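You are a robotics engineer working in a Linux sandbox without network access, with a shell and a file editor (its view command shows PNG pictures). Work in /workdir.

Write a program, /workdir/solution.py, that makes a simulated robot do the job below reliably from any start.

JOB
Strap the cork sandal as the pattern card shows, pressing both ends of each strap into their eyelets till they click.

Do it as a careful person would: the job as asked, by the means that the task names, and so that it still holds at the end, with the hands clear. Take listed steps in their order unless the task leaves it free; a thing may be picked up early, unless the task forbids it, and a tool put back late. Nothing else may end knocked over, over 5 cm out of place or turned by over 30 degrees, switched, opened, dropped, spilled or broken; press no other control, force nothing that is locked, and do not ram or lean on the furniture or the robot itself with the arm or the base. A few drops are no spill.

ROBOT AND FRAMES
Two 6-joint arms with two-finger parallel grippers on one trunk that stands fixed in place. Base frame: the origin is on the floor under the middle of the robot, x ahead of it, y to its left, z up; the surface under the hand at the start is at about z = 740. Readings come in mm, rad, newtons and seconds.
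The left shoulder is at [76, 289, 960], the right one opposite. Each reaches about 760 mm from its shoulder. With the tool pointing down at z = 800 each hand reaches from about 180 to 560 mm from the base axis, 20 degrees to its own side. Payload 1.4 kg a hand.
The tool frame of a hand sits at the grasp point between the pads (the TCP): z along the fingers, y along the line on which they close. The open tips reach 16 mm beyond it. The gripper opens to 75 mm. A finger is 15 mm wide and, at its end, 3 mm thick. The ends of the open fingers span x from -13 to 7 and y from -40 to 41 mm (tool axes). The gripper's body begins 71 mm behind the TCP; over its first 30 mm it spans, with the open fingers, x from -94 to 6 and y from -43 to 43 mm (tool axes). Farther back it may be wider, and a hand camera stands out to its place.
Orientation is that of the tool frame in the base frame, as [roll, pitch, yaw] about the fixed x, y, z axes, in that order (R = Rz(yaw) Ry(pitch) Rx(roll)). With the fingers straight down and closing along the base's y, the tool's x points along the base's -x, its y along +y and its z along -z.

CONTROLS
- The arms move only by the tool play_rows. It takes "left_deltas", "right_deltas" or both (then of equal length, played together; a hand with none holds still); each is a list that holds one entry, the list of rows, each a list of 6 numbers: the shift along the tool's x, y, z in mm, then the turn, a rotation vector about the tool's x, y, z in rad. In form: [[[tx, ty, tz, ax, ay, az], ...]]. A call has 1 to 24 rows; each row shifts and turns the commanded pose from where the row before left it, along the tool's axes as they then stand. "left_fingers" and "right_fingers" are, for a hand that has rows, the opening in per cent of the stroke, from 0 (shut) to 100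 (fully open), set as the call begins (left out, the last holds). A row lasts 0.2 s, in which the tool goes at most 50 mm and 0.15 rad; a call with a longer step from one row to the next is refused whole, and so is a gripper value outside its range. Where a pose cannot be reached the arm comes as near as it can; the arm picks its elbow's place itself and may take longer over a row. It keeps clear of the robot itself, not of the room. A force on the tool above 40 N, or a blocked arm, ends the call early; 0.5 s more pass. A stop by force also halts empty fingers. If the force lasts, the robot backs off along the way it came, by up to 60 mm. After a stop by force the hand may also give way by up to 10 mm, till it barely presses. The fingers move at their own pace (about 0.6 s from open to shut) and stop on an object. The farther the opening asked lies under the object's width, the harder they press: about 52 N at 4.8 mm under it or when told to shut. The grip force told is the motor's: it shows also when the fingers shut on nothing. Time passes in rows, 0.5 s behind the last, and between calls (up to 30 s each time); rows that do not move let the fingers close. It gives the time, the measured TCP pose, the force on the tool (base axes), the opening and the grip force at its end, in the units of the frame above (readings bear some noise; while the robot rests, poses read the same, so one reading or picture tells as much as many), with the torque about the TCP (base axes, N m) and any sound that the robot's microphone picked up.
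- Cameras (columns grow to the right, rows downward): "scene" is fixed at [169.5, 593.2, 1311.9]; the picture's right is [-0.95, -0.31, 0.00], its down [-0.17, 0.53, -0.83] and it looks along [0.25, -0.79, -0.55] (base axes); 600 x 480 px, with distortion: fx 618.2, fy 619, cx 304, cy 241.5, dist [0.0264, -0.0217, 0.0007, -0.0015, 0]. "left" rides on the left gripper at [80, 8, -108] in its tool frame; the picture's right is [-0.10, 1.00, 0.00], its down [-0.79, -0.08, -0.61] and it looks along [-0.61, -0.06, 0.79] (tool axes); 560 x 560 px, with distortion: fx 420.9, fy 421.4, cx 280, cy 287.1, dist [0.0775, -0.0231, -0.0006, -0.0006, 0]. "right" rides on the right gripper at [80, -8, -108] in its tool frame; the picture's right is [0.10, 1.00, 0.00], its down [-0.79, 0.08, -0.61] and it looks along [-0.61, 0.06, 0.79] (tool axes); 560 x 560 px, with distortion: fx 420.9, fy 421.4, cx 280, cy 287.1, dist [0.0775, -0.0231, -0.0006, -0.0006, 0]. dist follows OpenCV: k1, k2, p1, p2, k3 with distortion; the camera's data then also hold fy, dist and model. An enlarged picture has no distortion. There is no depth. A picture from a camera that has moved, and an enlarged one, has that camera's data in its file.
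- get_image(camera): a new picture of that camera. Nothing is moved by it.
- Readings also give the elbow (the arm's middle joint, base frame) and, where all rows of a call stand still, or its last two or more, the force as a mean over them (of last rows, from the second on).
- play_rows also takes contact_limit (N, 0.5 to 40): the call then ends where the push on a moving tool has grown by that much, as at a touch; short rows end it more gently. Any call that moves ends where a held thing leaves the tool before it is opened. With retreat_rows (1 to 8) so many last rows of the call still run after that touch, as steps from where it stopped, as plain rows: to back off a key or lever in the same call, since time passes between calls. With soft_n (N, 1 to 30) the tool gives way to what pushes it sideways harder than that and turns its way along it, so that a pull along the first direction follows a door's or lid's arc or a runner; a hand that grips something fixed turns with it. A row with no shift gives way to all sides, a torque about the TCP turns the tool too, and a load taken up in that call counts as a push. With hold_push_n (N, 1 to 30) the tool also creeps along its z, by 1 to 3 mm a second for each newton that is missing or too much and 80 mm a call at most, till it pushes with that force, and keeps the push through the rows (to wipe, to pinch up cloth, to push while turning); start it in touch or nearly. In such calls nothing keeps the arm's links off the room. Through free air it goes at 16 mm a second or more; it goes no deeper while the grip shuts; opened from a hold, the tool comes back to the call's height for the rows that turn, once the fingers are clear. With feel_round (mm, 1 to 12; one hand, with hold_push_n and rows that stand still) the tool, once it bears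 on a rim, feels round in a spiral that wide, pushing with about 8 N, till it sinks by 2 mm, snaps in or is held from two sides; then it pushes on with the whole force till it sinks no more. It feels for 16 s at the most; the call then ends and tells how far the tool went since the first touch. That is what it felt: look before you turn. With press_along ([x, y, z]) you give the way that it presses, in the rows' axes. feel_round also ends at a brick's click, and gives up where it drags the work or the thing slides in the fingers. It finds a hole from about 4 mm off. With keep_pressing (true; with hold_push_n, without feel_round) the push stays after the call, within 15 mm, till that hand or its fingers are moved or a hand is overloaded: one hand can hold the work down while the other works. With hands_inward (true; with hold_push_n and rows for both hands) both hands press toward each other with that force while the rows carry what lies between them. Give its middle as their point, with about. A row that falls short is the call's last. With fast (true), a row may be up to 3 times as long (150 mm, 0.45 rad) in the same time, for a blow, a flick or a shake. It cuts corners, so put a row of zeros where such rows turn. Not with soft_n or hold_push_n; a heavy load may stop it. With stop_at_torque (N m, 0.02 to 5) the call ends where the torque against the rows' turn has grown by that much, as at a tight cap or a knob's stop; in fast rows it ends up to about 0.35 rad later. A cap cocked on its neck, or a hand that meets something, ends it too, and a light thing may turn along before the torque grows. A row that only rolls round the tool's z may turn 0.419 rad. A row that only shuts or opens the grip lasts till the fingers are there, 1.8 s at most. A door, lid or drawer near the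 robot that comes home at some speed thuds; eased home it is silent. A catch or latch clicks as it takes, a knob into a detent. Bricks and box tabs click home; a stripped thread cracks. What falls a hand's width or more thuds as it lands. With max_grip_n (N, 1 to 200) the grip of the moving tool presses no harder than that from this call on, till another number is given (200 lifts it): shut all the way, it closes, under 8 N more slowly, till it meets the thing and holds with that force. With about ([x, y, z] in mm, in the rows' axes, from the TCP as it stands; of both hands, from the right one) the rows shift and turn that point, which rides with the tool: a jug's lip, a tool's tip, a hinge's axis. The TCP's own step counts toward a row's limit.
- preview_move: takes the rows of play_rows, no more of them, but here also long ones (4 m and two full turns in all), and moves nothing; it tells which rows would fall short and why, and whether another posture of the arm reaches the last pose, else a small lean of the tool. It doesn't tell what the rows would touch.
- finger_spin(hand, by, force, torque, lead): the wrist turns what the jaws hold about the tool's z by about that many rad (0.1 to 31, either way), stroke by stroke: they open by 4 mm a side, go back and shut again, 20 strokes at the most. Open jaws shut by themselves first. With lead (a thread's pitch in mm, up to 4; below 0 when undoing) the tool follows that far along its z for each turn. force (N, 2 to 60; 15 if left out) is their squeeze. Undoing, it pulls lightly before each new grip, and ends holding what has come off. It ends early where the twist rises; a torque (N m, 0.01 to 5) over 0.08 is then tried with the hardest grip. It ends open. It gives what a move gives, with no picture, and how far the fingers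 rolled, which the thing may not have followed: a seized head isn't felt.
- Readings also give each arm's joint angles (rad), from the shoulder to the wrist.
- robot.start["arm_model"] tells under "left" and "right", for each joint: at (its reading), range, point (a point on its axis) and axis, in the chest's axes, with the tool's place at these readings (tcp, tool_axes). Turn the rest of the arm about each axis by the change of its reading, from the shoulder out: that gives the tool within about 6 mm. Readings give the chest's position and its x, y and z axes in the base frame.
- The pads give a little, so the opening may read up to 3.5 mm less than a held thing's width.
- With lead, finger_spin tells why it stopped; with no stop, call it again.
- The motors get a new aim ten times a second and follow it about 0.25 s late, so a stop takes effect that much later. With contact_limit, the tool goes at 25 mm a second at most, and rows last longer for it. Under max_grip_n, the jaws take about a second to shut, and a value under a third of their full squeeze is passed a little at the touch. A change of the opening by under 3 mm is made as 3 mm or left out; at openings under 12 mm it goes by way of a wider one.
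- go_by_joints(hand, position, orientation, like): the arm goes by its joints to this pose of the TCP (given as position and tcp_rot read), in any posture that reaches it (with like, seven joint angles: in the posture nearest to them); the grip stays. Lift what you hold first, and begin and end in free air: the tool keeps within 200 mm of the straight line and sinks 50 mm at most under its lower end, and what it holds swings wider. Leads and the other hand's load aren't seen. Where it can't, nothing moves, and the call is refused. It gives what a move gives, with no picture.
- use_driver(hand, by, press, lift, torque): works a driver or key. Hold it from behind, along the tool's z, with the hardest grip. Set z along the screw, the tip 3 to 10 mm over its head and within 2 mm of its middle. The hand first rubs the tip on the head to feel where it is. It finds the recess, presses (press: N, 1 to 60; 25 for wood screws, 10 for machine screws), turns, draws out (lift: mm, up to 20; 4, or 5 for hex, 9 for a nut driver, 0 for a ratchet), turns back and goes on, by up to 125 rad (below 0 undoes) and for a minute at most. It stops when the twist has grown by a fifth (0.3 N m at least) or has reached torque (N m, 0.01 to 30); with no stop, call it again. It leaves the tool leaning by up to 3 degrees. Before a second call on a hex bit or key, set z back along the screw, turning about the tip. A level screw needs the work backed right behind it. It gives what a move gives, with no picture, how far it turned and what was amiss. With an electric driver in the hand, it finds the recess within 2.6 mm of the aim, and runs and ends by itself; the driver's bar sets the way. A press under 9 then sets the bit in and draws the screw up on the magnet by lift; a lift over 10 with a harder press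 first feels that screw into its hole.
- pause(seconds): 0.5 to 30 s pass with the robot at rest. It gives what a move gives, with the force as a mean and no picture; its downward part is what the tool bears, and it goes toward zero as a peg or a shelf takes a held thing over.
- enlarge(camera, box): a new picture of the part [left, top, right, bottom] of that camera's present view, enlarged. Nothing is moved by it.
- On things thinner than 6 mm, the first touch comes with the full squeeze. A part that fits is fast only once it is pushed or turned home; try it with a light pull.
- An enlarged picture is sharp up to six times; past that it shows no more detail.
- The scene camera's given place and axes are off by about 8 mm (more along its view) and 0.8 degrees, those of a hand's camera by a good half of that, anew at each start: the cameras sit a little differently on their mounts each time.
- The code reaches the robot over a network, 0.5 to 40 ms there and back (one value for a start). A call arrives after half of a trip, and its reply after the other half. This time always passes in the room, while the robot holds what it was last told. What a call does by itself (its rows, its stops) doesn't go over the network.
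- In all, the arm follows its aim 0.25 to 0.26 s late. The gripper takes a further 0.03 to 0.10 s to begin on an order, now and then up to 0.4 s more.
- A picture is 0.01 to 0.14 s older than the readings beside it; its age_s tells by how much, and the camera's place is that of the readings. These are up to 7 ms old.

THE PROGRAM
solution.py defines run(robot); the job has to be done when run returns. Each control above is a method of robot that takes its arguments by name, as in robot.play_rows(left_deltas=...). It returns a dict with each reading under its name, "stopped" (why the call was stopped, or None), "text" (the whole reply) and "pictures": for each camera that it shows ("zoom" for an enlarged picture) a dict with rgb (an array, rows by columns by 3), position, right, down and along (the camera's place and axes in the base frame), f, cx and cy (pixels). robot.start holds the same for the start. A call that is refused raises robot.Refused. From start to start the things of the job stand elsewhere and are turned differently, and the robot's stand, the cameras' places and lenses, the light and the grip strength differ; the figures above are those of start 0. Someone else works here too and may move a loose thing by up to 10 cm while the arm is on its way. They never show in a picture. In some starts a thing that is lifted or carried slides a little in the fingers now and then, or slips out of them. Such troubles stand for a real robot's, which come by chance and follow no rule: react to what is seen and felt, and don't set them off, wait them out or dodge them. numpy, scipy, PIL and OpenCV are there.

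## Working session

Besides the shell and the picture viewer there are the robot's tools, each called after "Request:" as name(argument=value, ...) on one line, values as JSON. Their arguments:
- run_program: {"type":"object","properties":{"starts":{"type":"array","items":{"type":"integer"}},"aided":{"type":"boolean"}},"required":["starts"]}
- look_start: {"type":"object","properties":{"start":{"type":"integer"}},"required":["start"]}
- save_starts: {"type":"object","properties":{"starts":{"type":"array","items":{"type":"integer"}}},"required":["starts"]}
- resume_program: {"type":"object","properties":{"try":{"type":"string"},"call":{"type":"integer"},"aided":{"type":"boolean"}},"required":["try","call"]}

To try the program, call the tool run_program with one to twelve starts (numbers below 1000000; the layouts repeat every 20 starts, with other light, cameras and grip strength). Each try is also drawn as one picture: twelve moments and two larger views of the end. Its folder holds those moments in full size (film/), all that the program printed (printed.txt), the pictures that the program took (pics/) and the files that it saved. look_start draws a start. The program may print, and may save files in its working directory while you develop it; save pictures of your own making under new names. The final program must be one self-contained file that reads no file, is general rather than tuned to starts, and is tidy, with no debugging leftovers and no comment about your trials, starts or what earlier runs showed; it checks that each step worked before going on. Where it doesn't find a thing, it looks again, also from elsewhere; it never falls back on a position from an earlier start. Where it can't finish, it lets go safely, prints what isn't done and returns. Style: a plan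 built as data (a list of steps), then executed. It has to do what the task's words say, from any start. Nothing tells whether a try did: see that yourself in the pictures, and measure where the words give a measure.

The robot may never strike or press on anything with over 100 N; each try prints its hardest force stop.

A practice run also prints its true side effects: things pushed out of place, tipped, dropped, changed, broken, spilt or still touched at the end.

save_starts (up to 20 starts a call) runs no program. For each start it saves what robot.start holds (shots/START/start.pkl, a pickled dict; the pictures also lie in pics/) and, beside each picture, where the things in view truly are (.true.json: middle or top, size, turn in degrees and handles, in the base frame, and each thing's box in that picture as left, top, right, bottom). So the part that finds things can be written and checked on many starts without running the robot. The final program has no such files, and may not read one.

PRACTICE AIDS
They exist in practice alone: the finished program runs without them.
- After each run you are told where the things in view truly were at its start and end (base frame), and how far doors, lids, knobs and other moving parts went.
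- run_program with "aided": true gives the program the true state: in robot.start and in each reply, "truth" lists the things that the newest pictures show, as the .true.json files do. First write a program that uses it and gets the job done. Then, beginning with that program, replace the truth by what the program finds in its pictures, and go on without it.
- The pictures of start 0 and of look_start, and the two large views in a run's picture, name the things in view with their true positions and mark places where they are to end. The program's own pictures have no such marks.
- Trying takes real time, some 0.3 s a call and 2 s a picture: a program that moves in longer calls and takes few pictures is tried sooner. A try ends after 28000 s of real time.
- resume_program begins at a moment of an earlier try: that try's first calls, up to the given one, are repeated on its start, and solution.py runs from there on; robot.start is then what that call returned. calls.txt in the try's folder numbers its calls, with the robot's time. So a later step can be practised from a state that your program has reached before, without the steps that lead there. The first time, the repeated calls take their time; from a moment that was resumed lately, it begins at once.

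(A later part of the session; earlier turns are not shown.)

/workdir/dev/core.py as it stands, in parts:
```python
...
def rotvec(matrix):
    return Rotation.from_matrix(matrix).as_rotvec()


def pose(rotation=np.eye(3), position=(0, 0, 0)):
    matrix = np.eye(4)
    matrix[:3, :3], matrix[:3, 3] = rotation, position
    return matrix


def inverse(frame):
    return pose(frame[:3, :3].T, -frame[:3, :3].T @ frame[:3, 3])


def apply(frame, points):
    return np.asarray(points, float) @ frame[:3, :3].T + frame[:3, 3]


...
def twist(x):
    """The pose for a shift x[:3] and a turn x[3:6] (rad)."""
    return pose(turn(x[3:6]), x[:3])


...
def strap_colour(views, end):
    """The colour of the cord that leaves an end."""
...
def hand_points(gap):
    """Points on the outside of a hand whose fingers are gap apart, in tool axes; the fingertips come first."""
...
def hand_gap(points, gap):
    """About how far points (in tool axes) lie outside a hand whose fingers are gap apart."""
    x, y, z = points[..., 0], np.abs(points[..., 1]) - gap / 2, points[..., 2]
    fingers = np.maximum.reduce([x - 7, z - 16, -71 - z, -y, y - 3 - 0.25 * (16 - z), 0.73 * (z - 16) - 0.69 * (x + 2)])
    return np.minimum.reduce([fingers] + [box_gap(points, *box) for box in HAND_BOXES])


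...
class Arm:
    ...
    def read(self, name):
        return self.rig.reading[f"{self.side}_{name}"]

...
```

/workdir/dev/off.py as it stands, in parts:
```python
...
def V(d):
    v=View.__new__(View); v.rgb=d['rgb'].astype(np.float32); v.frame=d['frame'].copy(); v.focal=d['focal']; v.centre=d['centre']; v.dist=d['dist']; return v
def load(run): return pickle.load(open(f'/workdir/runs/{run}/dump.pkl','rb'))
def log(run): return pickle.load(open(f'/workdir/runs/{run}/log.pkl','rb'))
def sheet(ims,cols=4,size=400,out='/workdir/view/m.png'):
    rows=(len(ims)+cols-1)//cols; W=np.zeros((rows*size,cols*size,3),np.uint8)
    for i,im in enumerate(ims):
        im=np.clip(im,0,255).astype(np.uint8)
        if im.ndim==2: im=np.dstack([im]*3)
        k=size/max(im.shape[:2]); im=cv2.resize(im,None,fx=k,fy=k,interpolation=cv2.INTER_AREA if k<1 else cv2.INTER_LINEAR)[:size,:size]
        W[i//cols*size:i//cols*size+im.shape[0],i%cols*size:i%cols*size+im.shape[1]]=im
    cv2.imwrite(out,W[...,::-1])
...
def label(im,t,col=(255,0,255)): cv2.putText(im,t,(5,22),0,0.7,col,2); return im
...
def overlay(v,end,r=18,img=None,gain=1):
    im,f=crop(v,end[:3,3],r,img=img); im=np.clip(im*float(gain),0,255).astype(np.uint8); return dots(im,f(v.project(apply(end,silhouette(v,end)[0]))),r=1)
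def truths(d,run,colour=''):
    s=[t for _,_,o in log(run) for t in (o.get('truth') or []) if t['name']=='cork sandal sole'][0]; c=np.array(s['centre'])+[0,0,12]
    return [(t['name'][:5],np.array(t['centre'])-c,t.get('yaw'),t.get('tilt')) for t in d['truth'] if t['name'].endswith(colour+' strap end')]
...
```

```bash
cd /workdir && cat runs/026_start0/printed.txt | sed 's/np.int64//g' | head -70
```

```text
red picked 10.6 [-0.11  0.   16.13] 87
taken 10.6 [ 7.22 -0.   16.57] -40.04608662149654 108
  112 hover pred [  5.54 -21.14  12.34] tip [  5.96 -22.04  11.14] axis [-0.14 -1.33] [ 6. 37.] [(3), (1)] [1.4 0.1 2.8] [([58.0, 31.0, 49.0], 1), ([35.0, -55.0, 24.0], 0)]
  118 aim pred [ 0.12 -0.49  3.18] tip [ 0.69 -0.71  3.27] axis [-0.12 -0.17] [ 6. 30.] [(3), (1)] [-2.5  0.3  0.2] [([59.0, 31.0, 49.0], 1), ([30.0, -35.0, 16.0], 1)]
  121 peck pred [ 0.14 -0.11 -0.73] tip [ 0.03 -0.47 -0.15] axis [-0.62  0.48] [ 6. 23.] [(2), (1)] [ 0.  -1.3  3.5] [([59.0, 32.0, 49.0], 1), ([30.0, -35.0, 13.0], 2)]
  144 pressed False pred [ 0.19  0.72 -8.  ] tip [  0.45   0.98 -10.02] axis [0.59 2.77] [ 5. 10.] [(2), 0] [-0.3 -2.9  4. ] [([58.0, 32.0, 47.0], 1), ([30.0, -34.0, 5.0], 4)]
  152 aim pred [-0.61 -0.81  2.49] tip [-2.8  -2.02  2.23] axis [-0.44  0.28] [ 4. 20.] [(1), 0] [-1.1 -0.1  0. ] [([58.0, 32.0, 47.0], 1), ([29.0, -35.0, 17.0], 2)]
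  159 aim pred [ 0.06 -1.23  4.07] tip [ 0.42 -1.16  4.12] axis [-0.61 -0.14] [ 0. 18.] [(1), 0] [-6.3 -0.3  0.8] [([59.0, 32.0, 47.0], 1), ([30.0, -34.0, 19.0], 2)]
  162 peck pred [ 1.17  0.33 -1.74] tip [-0.25 -0.64 -1.86] axis [-1.62  0.25] [ 5. 20.] [(2), 0] [-0.8 -1.3  0.8] [([59.0, 32.0, 48.0], 1), ([32.0, -33.0, 13.0], 2)]
   [174] ['heard: snap']
  178 pressed True pred [-0.32 -2.13 -5.76] tip [ 0.28 -0.54 -5.74] axis [-3.53  1.83] [ 8. 15.] [(2), 0] [-2.3 -2.8  2.8] [([58.0, 32.0, 47.0], 2), ([32.0, -35.0, 10.0], 4)]
  190 hover pred [-4.86  9.87 10.84] tip [-5.56  8.89 10.24] axis [2.26 2.3 ] [38. 29.] [(2), (1)] [-2.5  2.2  1.4] [([69.0, 44.0, 24.0], 1), ([32.0, -32.0, 13.0], 9)]
  196 aim pred [-0.72  0.47  2.83] tip [-1.16  1.25  1.37] axis [0.89 1.22] [22. 25.] [(2), (1)] [-3.5  2.4  1.9] [([74.0, 36.0, 16.0], 3), ([32.0, -33.0, 13.0], 9)]
  203 aim pred [ 0.02 -0.48  3.36] tip [-0.79 -1.05  4.11] axis [-0.64 -0.15] [34. 20.] [(2), (1)] [-3.7  3.2  0.3] [([75.0, 34.0, 18.0], 4), ([32.0, -33.0, 13.0], 8)]
  208 aim pred [-0.41  0.95  2.58] tip [-1.31  1.01  0.69] axis [-1.86 -1.21] [30. 24.] [0, (1)] [ 3.8 -3.8  0.2] [([75.0, 37.0, 16.0], 4), ([32.0, -33.0, 13.0], 8)]
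  211 peck pred [-0.36  0.79 -1.31] tip [ 1.34  1.07 -1.44] axis [-2.54 -1.87] [29. 22.] [(1), (1)] [-1.2  0.7  2.6] [([76.0, 36.0, 15.0], 4), ([32.0, -33.0, 13.0], 8)]
  216 aim pred [-0.27  0.65  3.08] tip [-0.29  1.77  3.62] axis [0.62 0.9 ] [22. 22.] [(1), (1)] [ 0.9 -0.5 -0.6] [([75.0, 37.0, 19.0], 0), ([33.0, -33.0, 13.0], 8)]
  221 aim pred [-0.74  0.88  3.39] tip [-1.24 -0.61  5.09] axis [-0.73 -0.28] [41. 27.] [(1), 0] [-3.5  2.7  0.6] [([74.0, 35.0, 19.0], 1), ([33.0, -33.0, 12.0], 8)]
  228 aim pred [-0.46  0.57  2.91] tip [0.11 1.09 2.32] axis [-0.85 -0.52] [33. 24.] [(1), 0] [-1.8  1.9  0.1] [([75.0, 36.0, 16.0], 1), ([33.0, -34.0, 12.0], 8)]
  231 peck pred [ 0.04  0.39 -1.56] tip [ 0.88  0.37 -0.88] axis [-0.25 -0.73] [25. 15.] [0, 0] [-3.   2.4  4.8] [([75.0, 35.0, 13.0], 1), ([32.0, -33.0, 12.0], 8)]
   [243] ['heard: snap']
  247 pressed True pred [-0.82  0.76 -9.74] tip [  0.6    0.53 -12.63] axis [ 1.17 -1.22] [9. 2.] [(1), (1)] [-4.5  4.3  4.1] [([73.0, 36.0, 4.0], 2), ([32.0, -32.0, 13.0], 7)]
done red 253 267.6 41.718849896
white picked 10.6 [ 0.27  0.   16.91] 270
taken 10.6 [ 6.5   0.   17.15] -39.85431176752052 340
  344 hover pred [ 9.16 19.94 11.21] tip [ 9.54 20.56 11.87] axis [0.43 0.41] [10. 35.] [(1), 0] [-2.1  1.1  2.8] [([-39.0, -3.0, 52.0], 4), ([39.0, 52.0, 25.0], 0)]
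  348 aim pred [0.28 0.2  3.14] tip [0.18 1.21 3.29] axis [0.4  0.67] [ 1. 36.] [(1), 0] [-4.4  2.1  2.5] [([-39.0, -3.0, 51.0], 4), ([32.0, 33.0, 16.0], 1)]
  351 peck pred [-1.16  0.05 -0.74] tip [ 0.24  0.5  -0.49] axis [-0.24  0.44] [ 8. 22.] [(1), 0] [1.4 0.6 2.5] [([-39.0, -3.0, 51.0], 4), ([30.0, 32.0, 12.0], 2)]
  374 pressed False pred [-0.54  0.31 -7.37] tip [ 0.06  0.33 -6.41] axis [-0.29 -2.6 ] [10. 13.] [(1), 0] [0.1 1.8 3.9] [([-40.0, -3.0, 51.0], 3), ([30.0, 33.0, 5.0], 4)]
  382 aim pred [-0.37  0.47  3.64] tip [2.68 2.15 2.51] axis [ 0.15 -1.83] [ 5. 14.] [(1), 0] [-4.1  0.9 -2.1] [([-40.0, -3.0, 51.0], 3), ([28.0, 32.0, 14.0], 2)]
  389 aim pred [0.39 0.15 2.87] tip [ 0.6  -0.29  3.75] axis [ 1.75 -0.66] [6. 7.] [0, 0] [ 4.5  0.5 -1.6] [([-40.0, -3.0, 51.0], 3), ([28.0, 31.0, 14.0], 1)]
  396 aim pred [0.82 0.26 2.67] tip [ 0.65 -0.92  3.13] axis [ 2.32 -1.15] [8. 9.] [0, 0] [ 0.1 -0.1 -2.6] [([-40.0, -3.0, 51.0], 3), ([29.0, 31.0, 13.0], 3)]
  399 peck pred [ 0.31 -0.87 -0.34] tip [-1.73 -0.77 -0.61] axis [0.21 1.03] [ 8. 15.] [0, 0] [3.3 0.4 1.2] [([-40.0, -3.0, 51.0], 3), ([29.0, 31.0, 10.0], 3)]
  407 aim pred [-0.38  1.03  2.96] tip [-1.53  1.18  2.44] axis [-1.71  1.41] [ 8. 19.] [0, 0] [ 6.  -3.8 -5.3] [([-40.0, -3.0, 51.0], 3), ([29.0, 32.0, 13.0], 3)]
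  414 aim pred [-0.37  0.57  3.59] tip [-0.69  1.6   2.85] axis [ 0.36 -0.61] [ 1. 15.] [(1), 0] [ 3.  -1.1 -2.7] [([-40.0, -3.0, 51.0], 3), ([29.0, 32.0, 15.0], 2)]
  419 aim pred [0.69 0.59 3.71] tip [0.02 0.47 3.85] axis [-1.51  1.6 ] [ 6. 19.] [0, 0] [-6.2  3.  -0.5] [([-40.0, -3.0, 51.0], 3), ([30.0, 31.0, 16.0], 3)]
  422 peck pred [-0.51  0.74 -3.61] tip [ 0.42  1.27 -4.21] axis [-1.98  1.15] [ 3. 13.] [(1), 0] [-5.4  2.4  1.4] [([-40.0, -3.0, 51.0], 3), ([29.0, 31.0, 9.0], 3)]
  428 aim pred [0.17 0.77 3.19] tip [-0.63  0.55  3.23] axis [-0.12  0.6 ] [ 4. 20.] [0, 0] [ 1.9 -0.8 -2.2] [([-40.0, -3.0, 51.0], 3), ([29.0, 31.0, 15.0], 2)]
  433 aim pred [0.81 0.86 2.72] tip [2.16 2.2  1.83] axis [-0.98 -0.47] [ 3. 15.] [(1), 0] [-5.5  0.6  1.7] [([-40.0, -3.0, 51.0], 3), ([30.0, 31.0, 15.0], 2)]
  436 aim pred [0.09 0.76 4.  ] tip [-0.46  0.6   3.82] axis [ 0.18 -0.96] [ 2. 18.] [0, 0] [ 5.7 -0.5 -5.3] [([-40.0, -3.0, 51.0], 3), ([28.0, 31.0, 16.0], 2)]
  439 peck pred [-0.59 -0.08 -0.92] tip [-1.88 -0.95 -0.12] axis [ 0.25 -0.53] [ 4. 20.] [0, 0] [-3.7  3.   0.7] [([-40.0, -2.0, 51.0], 3), ([29.0, 30.0, 13.0], 2)]
Traceback (most recent call last):
  File "solution.py", line 1293, in run
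    insert(a,A,h,colour)
    ~~~~~~^^^^^^^^^^^^^^
  File "solution.py", line 1279, in insert
    else: raise Trouble('no')
          ^^^^^^^^^^^^^^^^^^^
<run_path>.Trouble: no
```

View /workdir/runs/026_start0/film.png

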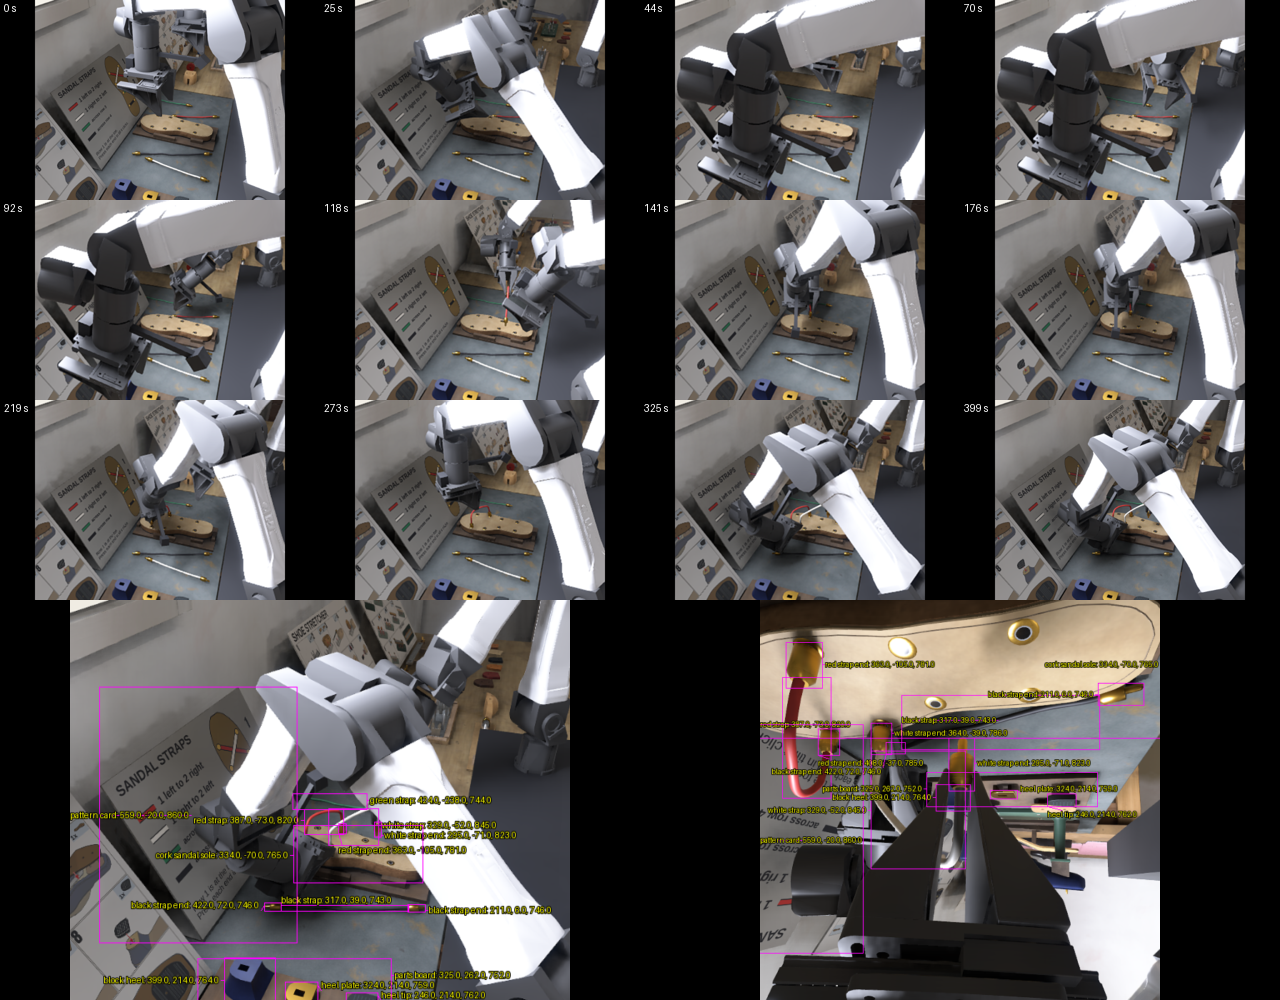

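```bash
cd /workdir && cat > dev/t34.py <<'E'
exec(open('/workdir/dev/off.py').read())
run=sys.argv[1]; lo,hi=int(sys.argv[2]),int(sys.argv[3]); h=sys.argv[4]
L=log(run); P=lambda o,h:pose(Rotation.from_euler('xyz',o[h+'_tcp_rot']).as_matrix(),o[h+'_position'])
cmd=P(L[0][2],h); ref=None
for i,(n,k,o) in enumerate(L):
    if n!='play_rows': continue
    for r in k.get(h+'_deltas',[[]])[0]: cmd=cmd@twist(np.array(r))
    if lo<=i<=hi and h+'_deltas' in k:
        T=P(o,h); ref=T if ref is None else ref
        print(i,T[:3,3]-ref[:3,3],np.degrees(rotvec(T[:3,:3]@ref[:3,:3].T)),'cmd',cmd[:3,3]-T[:3,3],np.degrees(rotvec(cmd[:3,:3]@T[:3,:3].T)),'F',np.array(o.get(h+'_mean force',o[h+'_force'])),np.array(o[h+'_torque']),o[h+'_grip_width'],'snap' if 'snap' in o['text'] else '')
E
python3 dev/t34.py 026_start0 116 146 right; echo; python3 dev/t34.py 026_start9 132 150 right; echo; python3 dev/t34.py 026_start0 348 376 left
cat > dev/t35.py <<'E'
exec(open('/workdir/dev/off.py').read())
ims=[]
for a in sys.argv[1:]:
    run,ns=a.split(':'); D=load(run)
    for n in ns.split(','):
        d=[d for d in D if d['name']=='measure_end' and d['n']==int(n)][0]
        for v in d['args'][0]:
            v=V(v); ims.append(label(overlay(v,d['out'][0],r=26),n))
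sheet(ims,4,400)
E
python3 dev/t35.py 026_start0:121,144,351,374 026_start9:135,149
```

```text
116 [0. 0. 0.] [0. 0. 0.] cmd [-1.2   1.66  1.14] [ 0.56  0.06 -0.04] F [-2.5  0.3  0.2] [-0.06 -0.02  0.  ] 10.6 
119 [-0.4  0.4 -4.1] [ 0.48  0.53 -0.19] cmd [-0.86  1.37 -2.01] [ 0.08 -0.47  0.15] F [ 0.  -1.3  3.5] [-0.1   0.07 -0.04] 10.6 
122 [-0.5  0.7 -4.7] [ 0.56  0.48 -0.16] cmd [-0.92  0.3  -2.66] [-0.41 -0.45  0.17] F [-2.35 -1.63  3.17] [ 0.   -0.01 -0.05] 10.6 
123 [-0.7 -0.1 -5.6] [ 0.56  0.48 -0.16] cmd [-3.76 -1.22 -5.89] [-1.78  0.01  0.52] F [2.73 0.42 2.66] [-0.05 -0.01  0.02] 10.6 
124 [-0.3 -0.1 -7.4] [ 0.19  0.15 -0.03] cmd [-1.19 -3.63 -9.93] [-3.07 -0.79  0.44] F [ 0.25 -0.73  5.63] [0.04 0.04 0.02] 10.6 
125 [-0.1 -0.7 -8.5] [ 0.03  0.25 -0.15] cmd [ -1.35  -5.23 -13.13] [-4.07 -1.02  0.66] F [-0.53 -0.04  8.16] [0.01 0.02 0.03] 10.6 
126 [ 0.1 -1.1 -9.7] [-0.25  0.36 -0.05] cmd [ -2.34  -6.15 -14.55] [-4.36 -1.    0.72] F [-1.94  0.53  8.52] [0.02 0.01 0.01] 10.6 
127 [ -0.7  -0.9 -10.7] [-0.15  0.43 -0.12] cmd [ -4.07  -8.4  -17.55] [-5.34 -0.71  1.1 ] F [-0.18  0.17 10.74] [-0.05  0.02  0.04] 10.6 
128 [ -0.9  -0.8 -11.1] [-0.05  0.47 -0.12] cmd [ -4.25 -10.02 -20.22] [-6.05 -0.85  1.24] F [-0.31  0.6  10.62] [ 0.01 -0.01  0.  ] 10.6 
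129 [ -0.6  -1.2 -12. ] [ 0.29  0.55 -0.27] cmd [ -5.11 -12.23 -24.39] [-7.66 -1.15  1.65] F [ 0.71  0.81 13.41] [-0.04  0.03 -0.01] 10.6 
130 [ -0.8  -0.8 -12.5] [ 0.29  0.39 -0.16] cmd [ -4.07 -14.16 -27.06] [-8.49 -1.43  1.67] F [ 0.14 -0.46 14.06] [ 0.03 -0.04 -0.04] 10.6 
131 [ -0.7  -1.3 -15. ] [-0.14  0.23  0.18] cmd [ -4.2  -16.51 -29.3 ] [-9.46 -1.57  1.54] F [ 2.07  1.2  13.29] [ 0.02  0.   -0.01] 10.6 
132 [ -0.2  -1.9 -16. ] [-0.11  0.12 -0.06] cmd [ -2.   -18.99 -34.39] [-10.99  -2.35   1.66] F [-0.98  0.44 18.9 ] [-0.04 -0.05  0.04] 10.6 
133 [ -0.3  -2.1 -16.3] [ 0.13  0.33 -0.1 ] cmd [ -3.36 -19.91 -36.12] [-11.56  -2.21   1.88] F [ 0.25  0.48 20.47] [-0.12  0.01  0.07] 10.6 
134 [ -0.4  -2.1 -16.4] [ 0.28  0.42 -0.12] cmd [ -2.99 -20.84 -37.86] [-12.08  -2.41   1.94] F [ 0.4   0.89 20.11] [-0.07 -0.04  0.03] 10.6 
135 [ -0.9  -1.8 -16.9] [ 0.59  0.57 -0.13] cmd [ -1.9  -23.5  -41.39] [-13.55  -2.93   2.08] F [ 1.1  -0.23 23.63] [-0.11  0.04  0.04] 10.6 
136 [ -1.   -1.7 -16.8] [ 0.57  0.28 -0.37] cmd [ -0.27 -24.75 -43.24] [-14.16  -3.08   2.2 ] F [ 1.58 -0.28 22.38] [-0.05 -0.02  0.04] 10.6 
137 [ -0.6  -2.  -17.3] [ 0.54  0.71 -0.07] cmd [  1.4  -28.05 -47.87] [-15.86  -4.22   2.15] F [-2.25 -0.02 25.16] [ 0.09 -0.08 -0.01] 10.6 
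138 [ -1.2  -2.3 -17.9] [ 0.4   0.42 -0.27] cmd [ -0.83 -30.67 -50.83] [-17.05  -3.64   2.67] F [ 1.11  0.18 25.22] [0.15 0.   0.05] 10.6 
139 [ -1.8  -2.8 -18.1] [ 0.37  0.5  -0.25] cmd [  1.36 -32.47 -53.88] [-18.07  -4.22   2.74] F [ 1.24  0.11 26.6 ] [0.11 0.04 0.05] 10.6 
140 [ -1.4  -2.7 -18.1] [ 0.3   0.35 -0.09] cmd [  2.73 -33.61 -55.48] [-18.46  -4.55   2.52] F [ 0.89  0.05 27.06] [0.21 0.09 0.07] 10.6 
141 [ -0.8  -1.2 -15.7] [ 1.28  0.34 -0.24] cmd [ -0.38 -15.8  -32.55] [-10.16  -2.51   1.56] F [-2.4 -0.6 16.8] [ 0.14  0.03 -0.03] 10.6 
142 [ -0.4   0.8 -12.3] [ 2.28  0.43 -0.26] cmd [-1.17 -0.61 -5.41] [-0.92 -0.56  0.16] F [-0.3 -2.9  4. ] [-0.13  0.03  0.03] 10.6 
145 [ -1.1   0.1 -11.6] [ 1.64  0.19 -0.09] cmd [-0.48  0.11 -0.08] [-0.28 -0.32 -0.01] F [ 0.4 -0.8 -2.1] [-0.01 -0.03  0.01] 10.6 
146 [ 0.7 -0.3 -3.9] [-1.26  0.12  0.25] cmd [-1.44  0.89  5.08] [ 0.49  0.59 -0.24] F [-0.5  1.5 -5.7] [ 0.14 -0.12 -0.07] 10.6 

133 [0. 0. 0.] [0. 0. 0.] cmd [-0.54  1.25 -1.95] [-0.14 -0.01  0.02] F [ 6.4 -0.3  1. ] [-0.08  0.04 -0.04] 10.5 
136 [ 1.1 -0.6 -1. ] [-0.21  0.12 -0.19] cmd [ 5.68  0.02 -5.33] [-1.08 -2.03 -0.4 ] F [-7.94 -3.05  4.64] [-0.05 -0.02  0.05] 10.5 
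137 [-0.3 -0.9 -1.8] [-0.35  0.21  0.05] cmd [-3.25 -3.02 -8.51] [-2.05  0.27  0.1 ] F [0.22 0.46 3.75] [-0.02  0.   -0.04] 10.5 
138 [-0.8 -1.3 -3.6] [-0.29 -0.03  0.04] cmd [ -3.05  -4.94 -11.87] [-3.25  0.26  0.04] F [2.08 0.72 4.36] [ 0.03 -0.03  0.02] 10.5 
139 [-0.6 -1.5 -6.2] [-0.2  -0.36  0.01] cmd [ -1.34  -7.53 -15.53] [-4.79 -0.12 -0.18] F [-0.59 -0.29  6.66] [ 0.15 -0.02  0.02] 10.5 
140 [-0.9 -1.5 -7.3] [-0.27 -0.11 -0.1 ] cmd [ -2.61 -10.67 -20.05] [-6.16 -0.03 -0.02] F [3.88 0.54 8.17] [ 0.07 -0.02 -0.01] 10.5 
141 [ 0.1 -2.4 -8.1] [-0.22 -0.28 -0.2 ] cmd [  0.82 -11.92 -23.94] [-7.29 -1.03 -0.28] F [ 0.19 -0.11  9.81] [ 0.11 -0.06  0.  ] 10.5 
142 [-0.2 -2.4 -9. ] [-0.33 -0.3  -0.2 ] cmd [  0.58 -14.88 -28.16] [-8.47 -0.95 -0.19] F [ 2.8   0.15 11.92] [0.05 0.   0.  ] 10.5 
143 [ 1.  -3.6 -9.9] [-0.39 -0.1  -0.23] cmd [  2.5  -15.62 -30.97] [-9.26 -1.86 -0.34] F [-1.34 -0.49 14.13] [0.04 0.   0.  ] 10.5 
144 [  0.7  -3.6 -10.3] [-0.55  0.07 -0.15] cmd [  0.41 -17.83 -33.91] [-9.85 -1.58 -0.12] F [-4.07 -0.83 15.96] [ 0.11  0.01 -0.01] 10.5 
145 [  0.   -4.6 -13.7] [-0.98  0.13  0.01] cmd [ -4.98 -19.29 -33.69] [-10.11  -0.45   0.29] F [-1.44  1.39 13.22] [ 0.19 -0.01 -0.02] 10.5 snap
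146 [  0.4  -3.5 -12.3] [-0.18  0.21  0.12] cmd [ -3.01  -9.59 -19.65] [-5.93 -0.32 -0.02] F [4.  1.2 5.9] [0.08 0.01 0.04] 10.5 
147 [  0.1  -0.5 -10. ] [0.81 0.09 0.17] cmd [-0.24 -1.78 -4.24] [-1.12  0.11 -0.02] F [-3.4 -0.3  2.1] [ 0.04 -0.04  0.01] 10.5 
150 [ -0.6  -0.8 -10.1] [1.06 0.24 0.13] cmd [ 0.46 -1.48 -4.14] [-1.38 -0.04  0.02] F [2.28 0.64 1.74] [ 0.01 -0.01  0.  ] 21.4 

349 [0. 0. 0.] [0. 0. 0.] cmd [ 0.88  0.61 -5.04] [ 0.53 -0.3   0.06] F [1.4 0.6 2.5] [0.09 0.01 0.03] 10.6 
352 [ 0.2  0.3 -1. ] [-0.11  0.18  0.15] cmd [ 1.98  1.44 -6.76] [ 1.39 -0.89  0.12] F [2.02 0.35 2.45] [ 0.06  0.05 -0.03] 10.6 
353 [ 0.2  0.8 -2.6] [ 0.05 -0.02  0.06] cmd [  3.96   3.05 -10.29] [ 2.67 -1.46  0.47] F [1.51 0.9  3.61] [0.02 0.06 0.  ] 10.6 
354 [ 0.9  1.5 -4. ] [0.45 0.03 0.18] cmd [  4.56   5.2  -14.8 ] [ 3.9  -2.05  0.62] F [-4.87  1.95  7.87] [-0.05  0.07  0.03] 10.6 
355 [-0.2  1.8 -5.3] [ 0.31  0.01 -0.08] cmd [ -0.39   7.39 -15.73] [ 4.59 -0.69  0.36] F [-2.58  0.51  8.37] [ 0.    0.05 -0.01] 10.6 
356 [-1.3  2.  -5.8] [ 0.29  0.1  -0.05] cmd [ -2.5    9.31 -18.21] [ 5.38 -0.19  0.18] F [-0.58 -0.56  8.47] [0.03 0.01 0.03] 10.6 
357 [-1.8  2.  -6.4] [0.26 0.19 0.03] cmd [ -2.85  11.69 -22.27] [ 6.56 -0.41  0.16] F [-0.87 -0.83  9.47] [-0.11  0.03 -0.01] 10.6 
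358 [-2.4  2.  -7.5] [ 0.35 -0.05 -0.15] cmd [ -3.45  14.52 -26.45] [ 7.84 -0.33  0.35] F [ 1.38 -0.76 11.68] [-0.06 -0.03  0.02] 10.6 
359 [-2.3  2.  -8.3] [ 0.18 -0.16  0.03] cmd [ -2.05  16.3  -29.75] [ 8.94 -0.78  0.48] F [ 3.07 -1.12 12.68] [0.01 0.03 0.  ] 10.6 
360 [-1.3  3.1 -8.9] [ 0.27 -0.11  0.34] cmd [  0.48  17.   -33.74] [10.   -1.81  0.57] F [-0.4  -0.38 14.91] [-0.04  0.01  0.01] 10.6 
361 [ -1.1   3.3 -10.8] [ 0.82 -0.11  0.24] cmd [ -0.54  19.14 -35.69] [10.45 -1.82  0.48] F [ 0.72 -1.19 14.97] [-0.05  0.12  0.03] 10.6 
362 [ -1.    3.6 -11.7] [ 0.86 -0.01  0.28] cmd [ -0.02  21.76 -40.45] [11.61 -2.37  0.46] F [-1.56 -0.26 19.37] [0.08 0.06 0.03] 10.6 
363 [ -1.2   4.1 -12.1] [ 0.41  0.25 -0.09] cmd [ -1.91  22.39 -41.8 ] [12.15 -2.31  0.51] F [ 0.53 -1.3  19.42] [0.11 0.07 0.09] 10.6 
364 [ -2.6   3.7 -12.9] [ 0.3   0.29 -0.21] cmd [  0.29  24.37 -44.36] [12.98 -2.9   0.81] F [ 0.67 -0.54 21.01] [ 0.1   0.1  -0.02] 10.6 
365 [ -3.1   4.9 -13.8] [ 0.16 -0.06  0.06] cmd [  1.64  25.12 -46.94] [13.98 -3.05  0.87] F [ 2.03 -0.95 21.86] [0.15 0.14 0.  ] 10.6 
366 [ -2.    5.1 -13.7] [0.26 0.03 0.09] cmd [  2.97  27.12 -51.18] [15.01 -3.9   1.09] F [-1.17 -0.01 24.13] [0.13 0.09 0.02] 10.6 
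367 [ -3.6   4.7 -14.8] [ 0.33  0.2  -0.01] cmd [  2.76  30.24 -53.6 ] [15.93 -3.95  0.99] F [-0.2   0.45 25.96] [0.15 0.09 0.02] 10.6 
368 [ -3.5   5.5 -14.7] [0.18 0.14 0.18] cmd [  2.09  31.86 -56.84] [16.93 -4.02  0.84] F [ 1.18 -1.12 25.16] [ 0.06  0.17 -0.02] 10.6 
369 [ -4.    5.4 -15.6] [0.15 0.07 0.09] cmd [  4.07  34.07 -59.49] [17.93 -4.59  1.03] F [ 0.99 -0.4  27.76] [0.08 0.18 0.02] 10.6 
370 [ -3.8   5.6 -16.6] [0.32 0.49 0.21] cmd [  5.25  33.61 -58.65] [17.71 -5.32  0.93] F [-1.41  0.99 27.85] [0.1  0.12 0.07] 10.6 
371 [ -2.3   2.8 -11.5] [-1.52  0.53  0.03] cmd [  1.57  18.18 -38.18] [10.94 -2.85  0.86] F [-0.5  0.8 16.6] [-0.11  0.19 -0.05] 10.6 
372 [-0.9  1.2 -7.4] [-2.76  0.37  0.2 ] cmd [-0.47  2.32 -9.12] [ 1.77 -0.14 -0.12] F [0.1 1.8 3.9] [ 0.06 -0.01 -0.07] 10.6 
375 [-0.6  1.5 -6.4] [-2.34  0.04  0.26] cmd [-0.87  1.98 -4.11] [ 1.37  0.23 -0.18] F [ 5.3 -2.  -1.8] [0.04 0.05 0.05] 10.6 
376 [ 0.1  0.9 -4.4] [ 0.91 -0.66 -0.16] cmd [-1.55  1.21  2.7 ] [ 0.33  1.03 -0.14] F [ 1.7 -2.  -4.3] [-0.2   0.02  0.04] 10.6 
```

View /workdir/view/m.png

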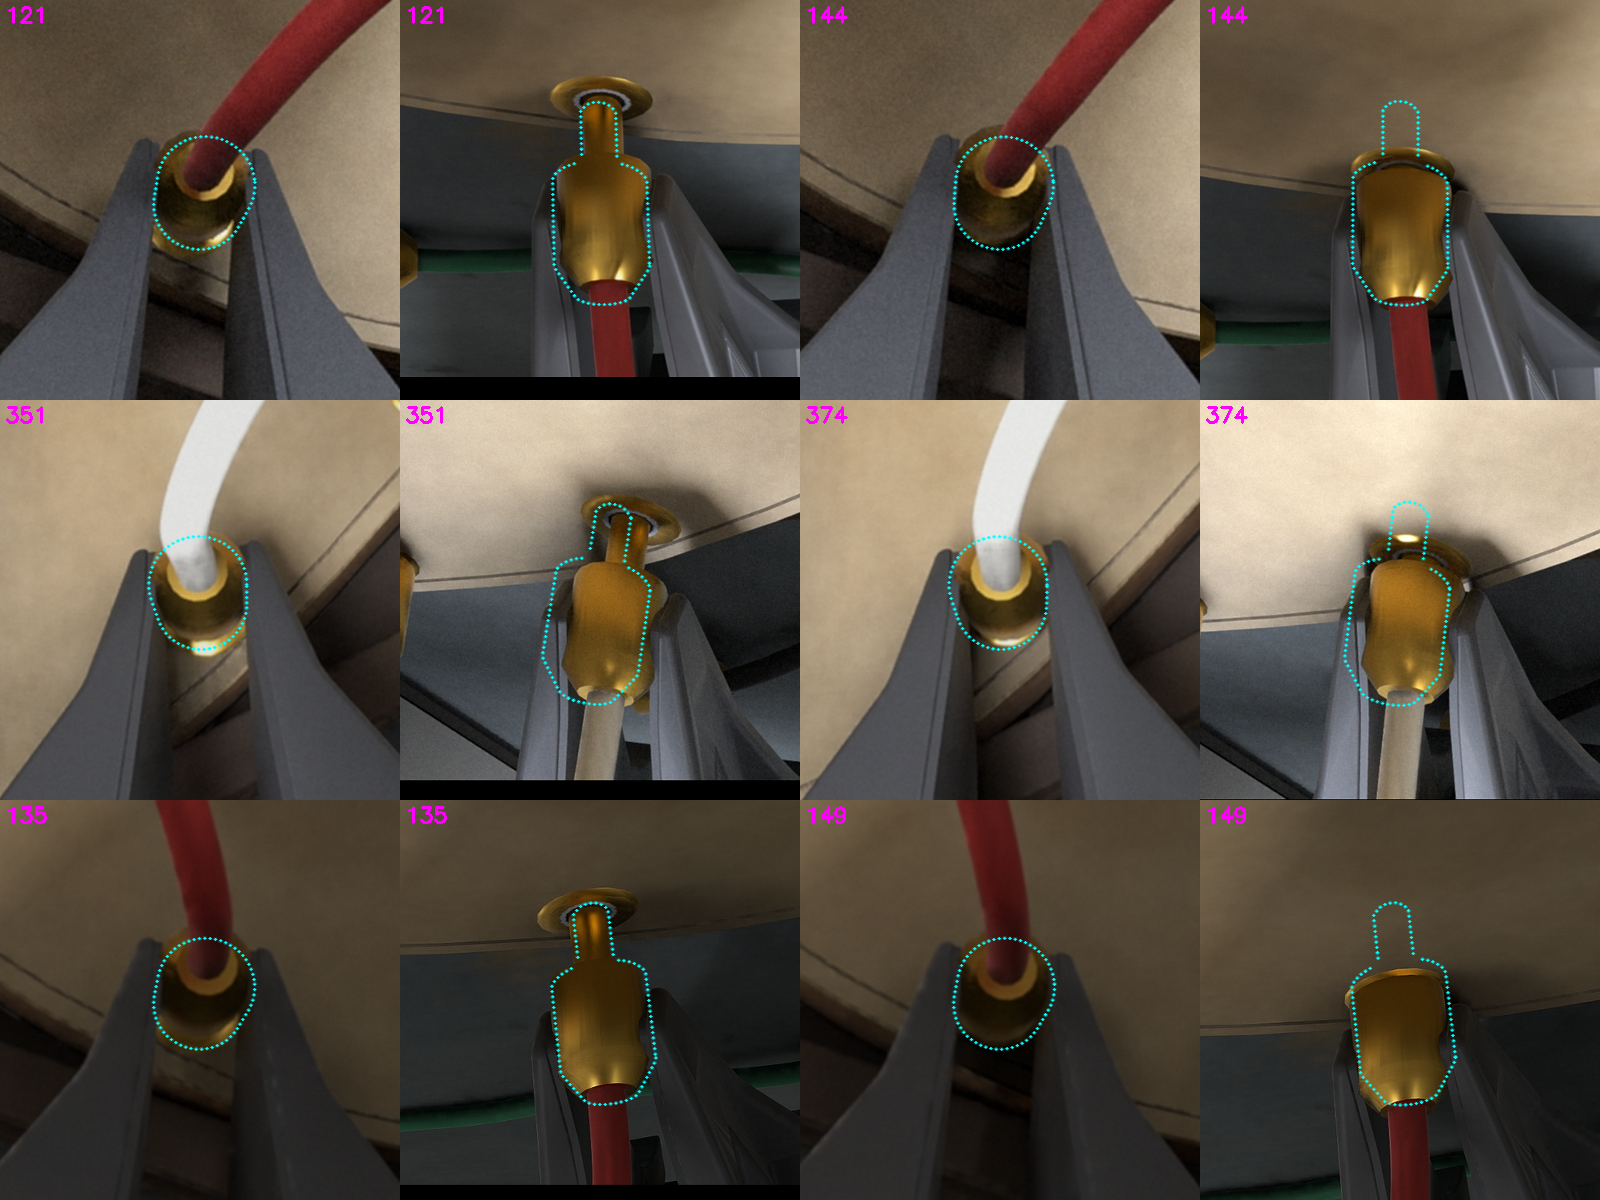

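```bash
cd /workdir && cat > dev/t36.py <<'E'
exec(open('/workdir/dev/off.py').read())
ims=[]
for a in sys.argv[1:]:
    run,k=(a.split(':')+['1'])[:2]
    for d in [d for d in load(run) if d['name']=='refit'][-int(k):]:
        g=d['args'][1]; e,l=d['out']; T=truths(d,run) if d['truth'] else []
        t=min(T,key=lambda t:np.linalg.norm(t[1]-g[:3,3])) if T else None
        print(run,d['n'],'guess',g[:3,3],g[:3,2],'fit',e[:3,3],e[:3,2],np.round(l),t)
        vs=[V(v) for v in d['args'][0]]
        for v in vs: ims.append(label(overlay(v,e,r=26),str(d['n'])))
        ims.append(label(overlay(vs[-1],g,r=26),'guess'))
        while len(ims)%4: ims.append(np.zeros((9,9,3)))
sheet(ims,4,360)
E
python3 dev/t36.py 026_start9:2 026_start2:2
```

```text
026_start9 203 guess [103.33 133.54 -26.  ] [1.   0.02 0.  ] fit [103.37 133.36 -27.08] [ 1.    0.05 -0.  ] [46. 46.] ('black', array([101., 134., -26.]), -87.0, 90)
026_start9 207 guess [-125.27  146.63   38.77] [ 0.71  0.1  -0.69] fit [-125.3   146.6    38.56] [ 0.74  0.1  -0.66] [13. 12.  0.] ('black', array([-120.,  122.,  -26.]), -87.0, 90)
026_start2 106 guess [-101.74   74.08   86.02] [-0.31  0.63 -0.71] fit [-101.82   74.41   86.36] [-0.07  0.53 -0.85] [59. 52.] ('red s', array([-105.,   77.,   83.]), 174.0, 33)
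026_start2 186 guess [-101.82   74.41   86.36] [-0.07  0.53 -0.85] fit [-97.69  71.8   86.7 ] [-0.07  0.53 -0.85] [59. 45. 14.] ('red s', array([-105.,   77.,   83.]), 174.0, 33)
```

View /workdir/view/m.png

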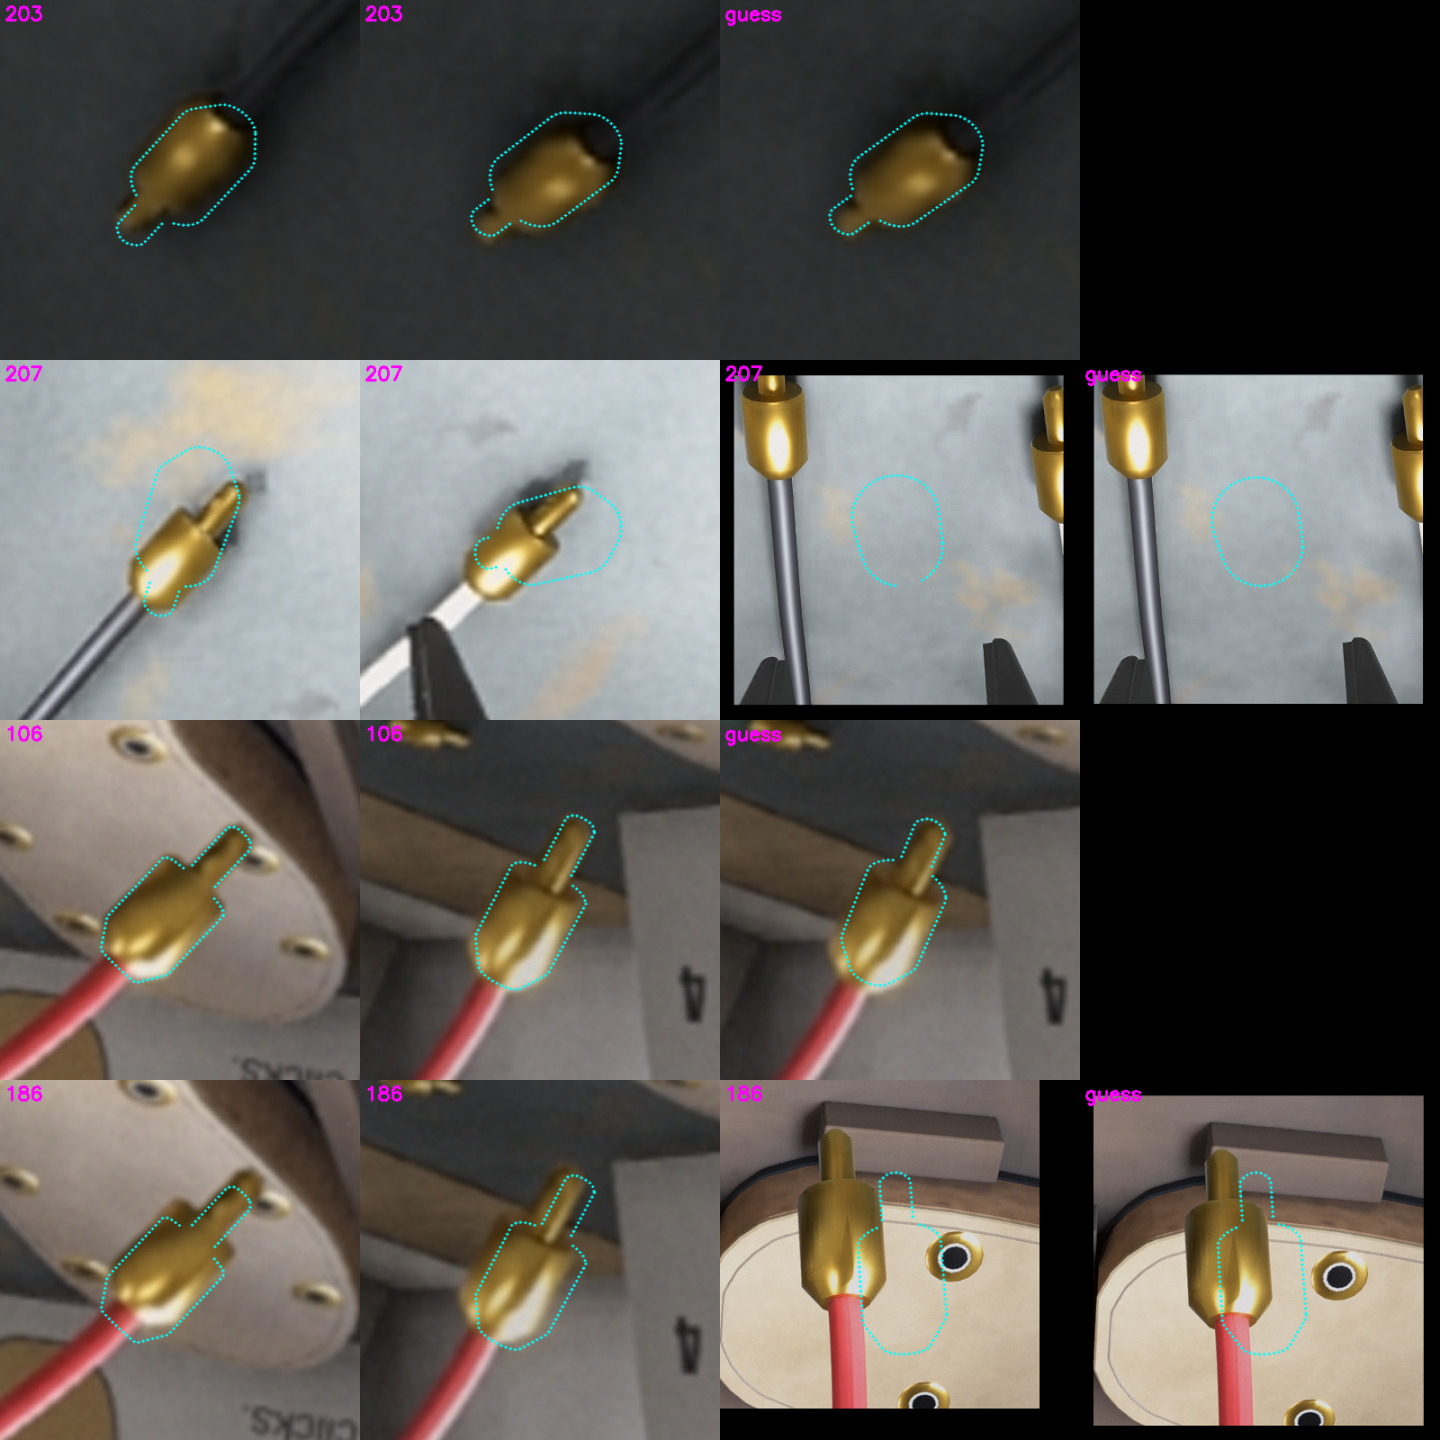

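```bash
cd /workdir && sed -n '100,190p' runs/026_start2/calls.txt | awk '{print $4}' | uniq -c; python3 - <<'E'
exec(open('/workdir/dev/off.py').read())
L=log('026_start2')
import collections
print(collections.Counter([o['text'][:200] for n,k,o in L[107:186] if n=='preview_move']).most_common(6))
for d in load('026_start9'):
    if d['name']=='find_ends':
        vs=[V(v) for v in d['args'][0]]
        print(d['n'],[(e[:3,3],e[:3,2],strap_colour(vs,e)) for e in d['out']])
E
```

```text
      1 play_rows
      1 preview_move
      1 play_rows
      1 get_image
      1 preview_move
      1 play_rows
      1 get_image
      1 play_rows
     77 preview_move
      1 play_rows
      1 enlarge
[('left hand would fall short: row 19, 20 (row 19: the arm would meet the other arm; short by 7.0 mm and 0.0 rad; no clear posture reaches the last pose from here; it does with the tool turned by [-0.14,', 6), ('left hand would fall short: row 20 (row 20: the arm would meet the other arm; short by 12.0 mm and 0.0 rad; no clear posture reaches the last pose from here; it does with the tool turned by [-0.105, 0', 6), ('left hand would fall short: row 20 (row 20: the arm would meet the other arm; short by 6.0 mm and 0.0 rad; no clear posture reaches the last pose from here; it does with the tool turned by [-0.087, 0.', 6), ('left hand would fall short: row 15, 16 (row 15: the arm would meet the other arm; short by 7.0 mm and 0.0 rad; no clear posture reaches the last pose from here; it does with the tool turned by [-0.14,', 5), ('left hand would fall short: row 15, 16 (row 15: the arm would meet the other arm; short by 6.0 mm and 0.0 rad; no clear posture reaches the last pose from here; it does with the tool turned by [-0.122', 5), ('left hand would fall short: row 16 (row 16: the arm would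 meet the other arm; short by 14.0 mm and 0.0 rad; no clear posture reaches the last pose from here; it does with the tool turned by [-0.105, 0', 5)]
75 [(array([ 67.94, -70.98, -27.18]), array([ 0.99,  0.17, -0.  ]), 'red'), (array([  99.42, -173.38,  -27.65]), array([ 0.98,  0.18, -0.  ]), 'green')]
98 [(array([-97.63,  69.95,  77.55]), array([-0.23,  0.52, -0.82]), 'red')]
197 [(array([102.21, 135.41, -27.8 ]), array([ 1.  ,  0.05, -0.  ]), 'black')]
203 [(array([-118.07,  122.23,  -27.17]), array([-1.  , -0.06,  0.  ]), 'black'), (array([-125.27,  146.63,   38.77]), array([ 0.71,  0.1 , -0.69]), 'white'), (array([-110.92,  177.81,  -27.28]), array([-0.98, -0.22, -0.  ]), 'white'), (array([103.37, 133.36, -27.08]), array([ 1.  ,  0.05, -0.  ]), 'black')]
```

```bash
cd /workdir && cat > dev/t37.py <<'E'
exec(open('/workdir/dev/off.py').read())
import re
P=lambda o,h:pose(Rotation.from_euler('xyz',o[h+'_tcp_rot']).as_matrix(),o[h+'_position'])
L=log(sys.argv[1]); last=L[0][2]; seen=set()
for i,(n,k,o) in enumerate(L):
    if n=='play_rows': last=o
    if n!='preview_move': continue
    h='left' if 'left_deltas' in k else 'right'; g='right' if h=='left' else 'left'
    T=P(last,h); O=P(last,g); bad=re.search(r'fall short: rows? ([\d, ]+)',o['text']); bad=[int(x) for x in re.findall(r'\d+',bad.group(1))] if bad else []
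    rows=k[h+'_deltas'][0]; out=[]
    for j,r in enumerate(rows):
        T=T@twist(np.array(r)); b=inverse(T)@O
        a1=hand_gap(apply(b,hand_points(last[g+'_grip_width'])),last[h+'_grip_width']); a2=hand_gap(apply(inverse(b),hand_points(last[h+'_grip_width'])),last[g+'_grip_width'])
        out.append('%s%d'%('*' if j+1 in bad else '',min(a1.min(),a2.min())))
    key=tuple(T[:3,3].round(-0).astype(int)//2)
    if key in seen or min(a1.min(),a2.min())>70: continue
    seen.add(key)
    print(i,out[-6:],'other pt',hand_points(10)[a1.argmin()].round(),int(a1.min()),'own pt',hand_points(22)[a2.argmin()].round(),int(a2.min()),re.findall(r'short by [\d.]+',o['text'])[:1],'rel',b[:3,3].round(),b[:3,2],b[:3,0])
E
python3 dev/t37.py 026_start2; python3 dev/t37.py 026_start0
```

```text
108 ['19', '14', '15', '15', '*16', '*17'] other pt [  99.  -17. -107.] 17 own pt [-94. -60. -71.] 23 ['short by 9.0'] rel [-80. -31.  -7.] [0.83 0.07 0.55] [ 0.48  0.42 -0.77]
121 ['16', '13', '14', '15', '*15', '*16'] other pt [  99.  -17. -107.] 16 own pt [-94. -60. -71.] 19 ['short by 11.0'] rel [-77. -36.  -9.] [0.83 0.1  0.55] [ 0.44  0.51 -0.74]
133 ['22', '15', '15', '16', '*17', '*17'] other pt [  99.  -17. -107.] 17 own pt [-94. -60. -71.] 28 ['short by 6.0'] rel [-82. -25.  -5.] [0.84 0.04 0.55] [ 0.51  0.33 -0.8 ]
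8 ['110', '70', '58', '57'] other pt [  7.  60. -71.] 57 own pt [-100.  -55. -195.] 94 [] rel [-203. -203.  -63.] [ 0.36 -0.24  0.9 ] [ 0.83 -0.36 -0.43]
29 ['72', '71', '64', '64'] other pt [-94.  60. -71.] 64 own pt [-100.   55. -280.] 132 [] rel [-321.  -37.  -71.] [ 0.09 -0.2   0.97] [-0.2  -0.96 -0.18]
46 ['107', '115', '95', '62'] other pt [   7.  -60. -110.] 77 own pt [-100.  -55. -280.] 62 [] rel [-283. -100. -228.] [-0.49  0.07  0.87] [-0.09  0.99 -0.13]
101 ['39', '19', '21', '22', '22', '23'] other pt [  99.  -17. -107.] 23 own pt [-35.  24. -25.] 31 [] rel [-91.  -7. -15.] [0.82 0.06 0.56] [ 0.57 -0.04 -0.82]
187 ['116', '76', '46', '42'] other pt [ -44.  -60. -110.] 45 own pt [-94.  60. -71.] 42 [] rel [-76.  13. 136.] [ 0.02 -0.81  0.59] [0.76 0.39 0.51]
332 ['56', '44', '36', '32', '24', '16'] other pt [ 7.  8. 16.] 16 own pt [-65. -29. -50.] 22 [] rel [-99.  -6. -35.] [ 0.9  -0.18  0.41] [ 0.39 -0.13 -0.91]
```

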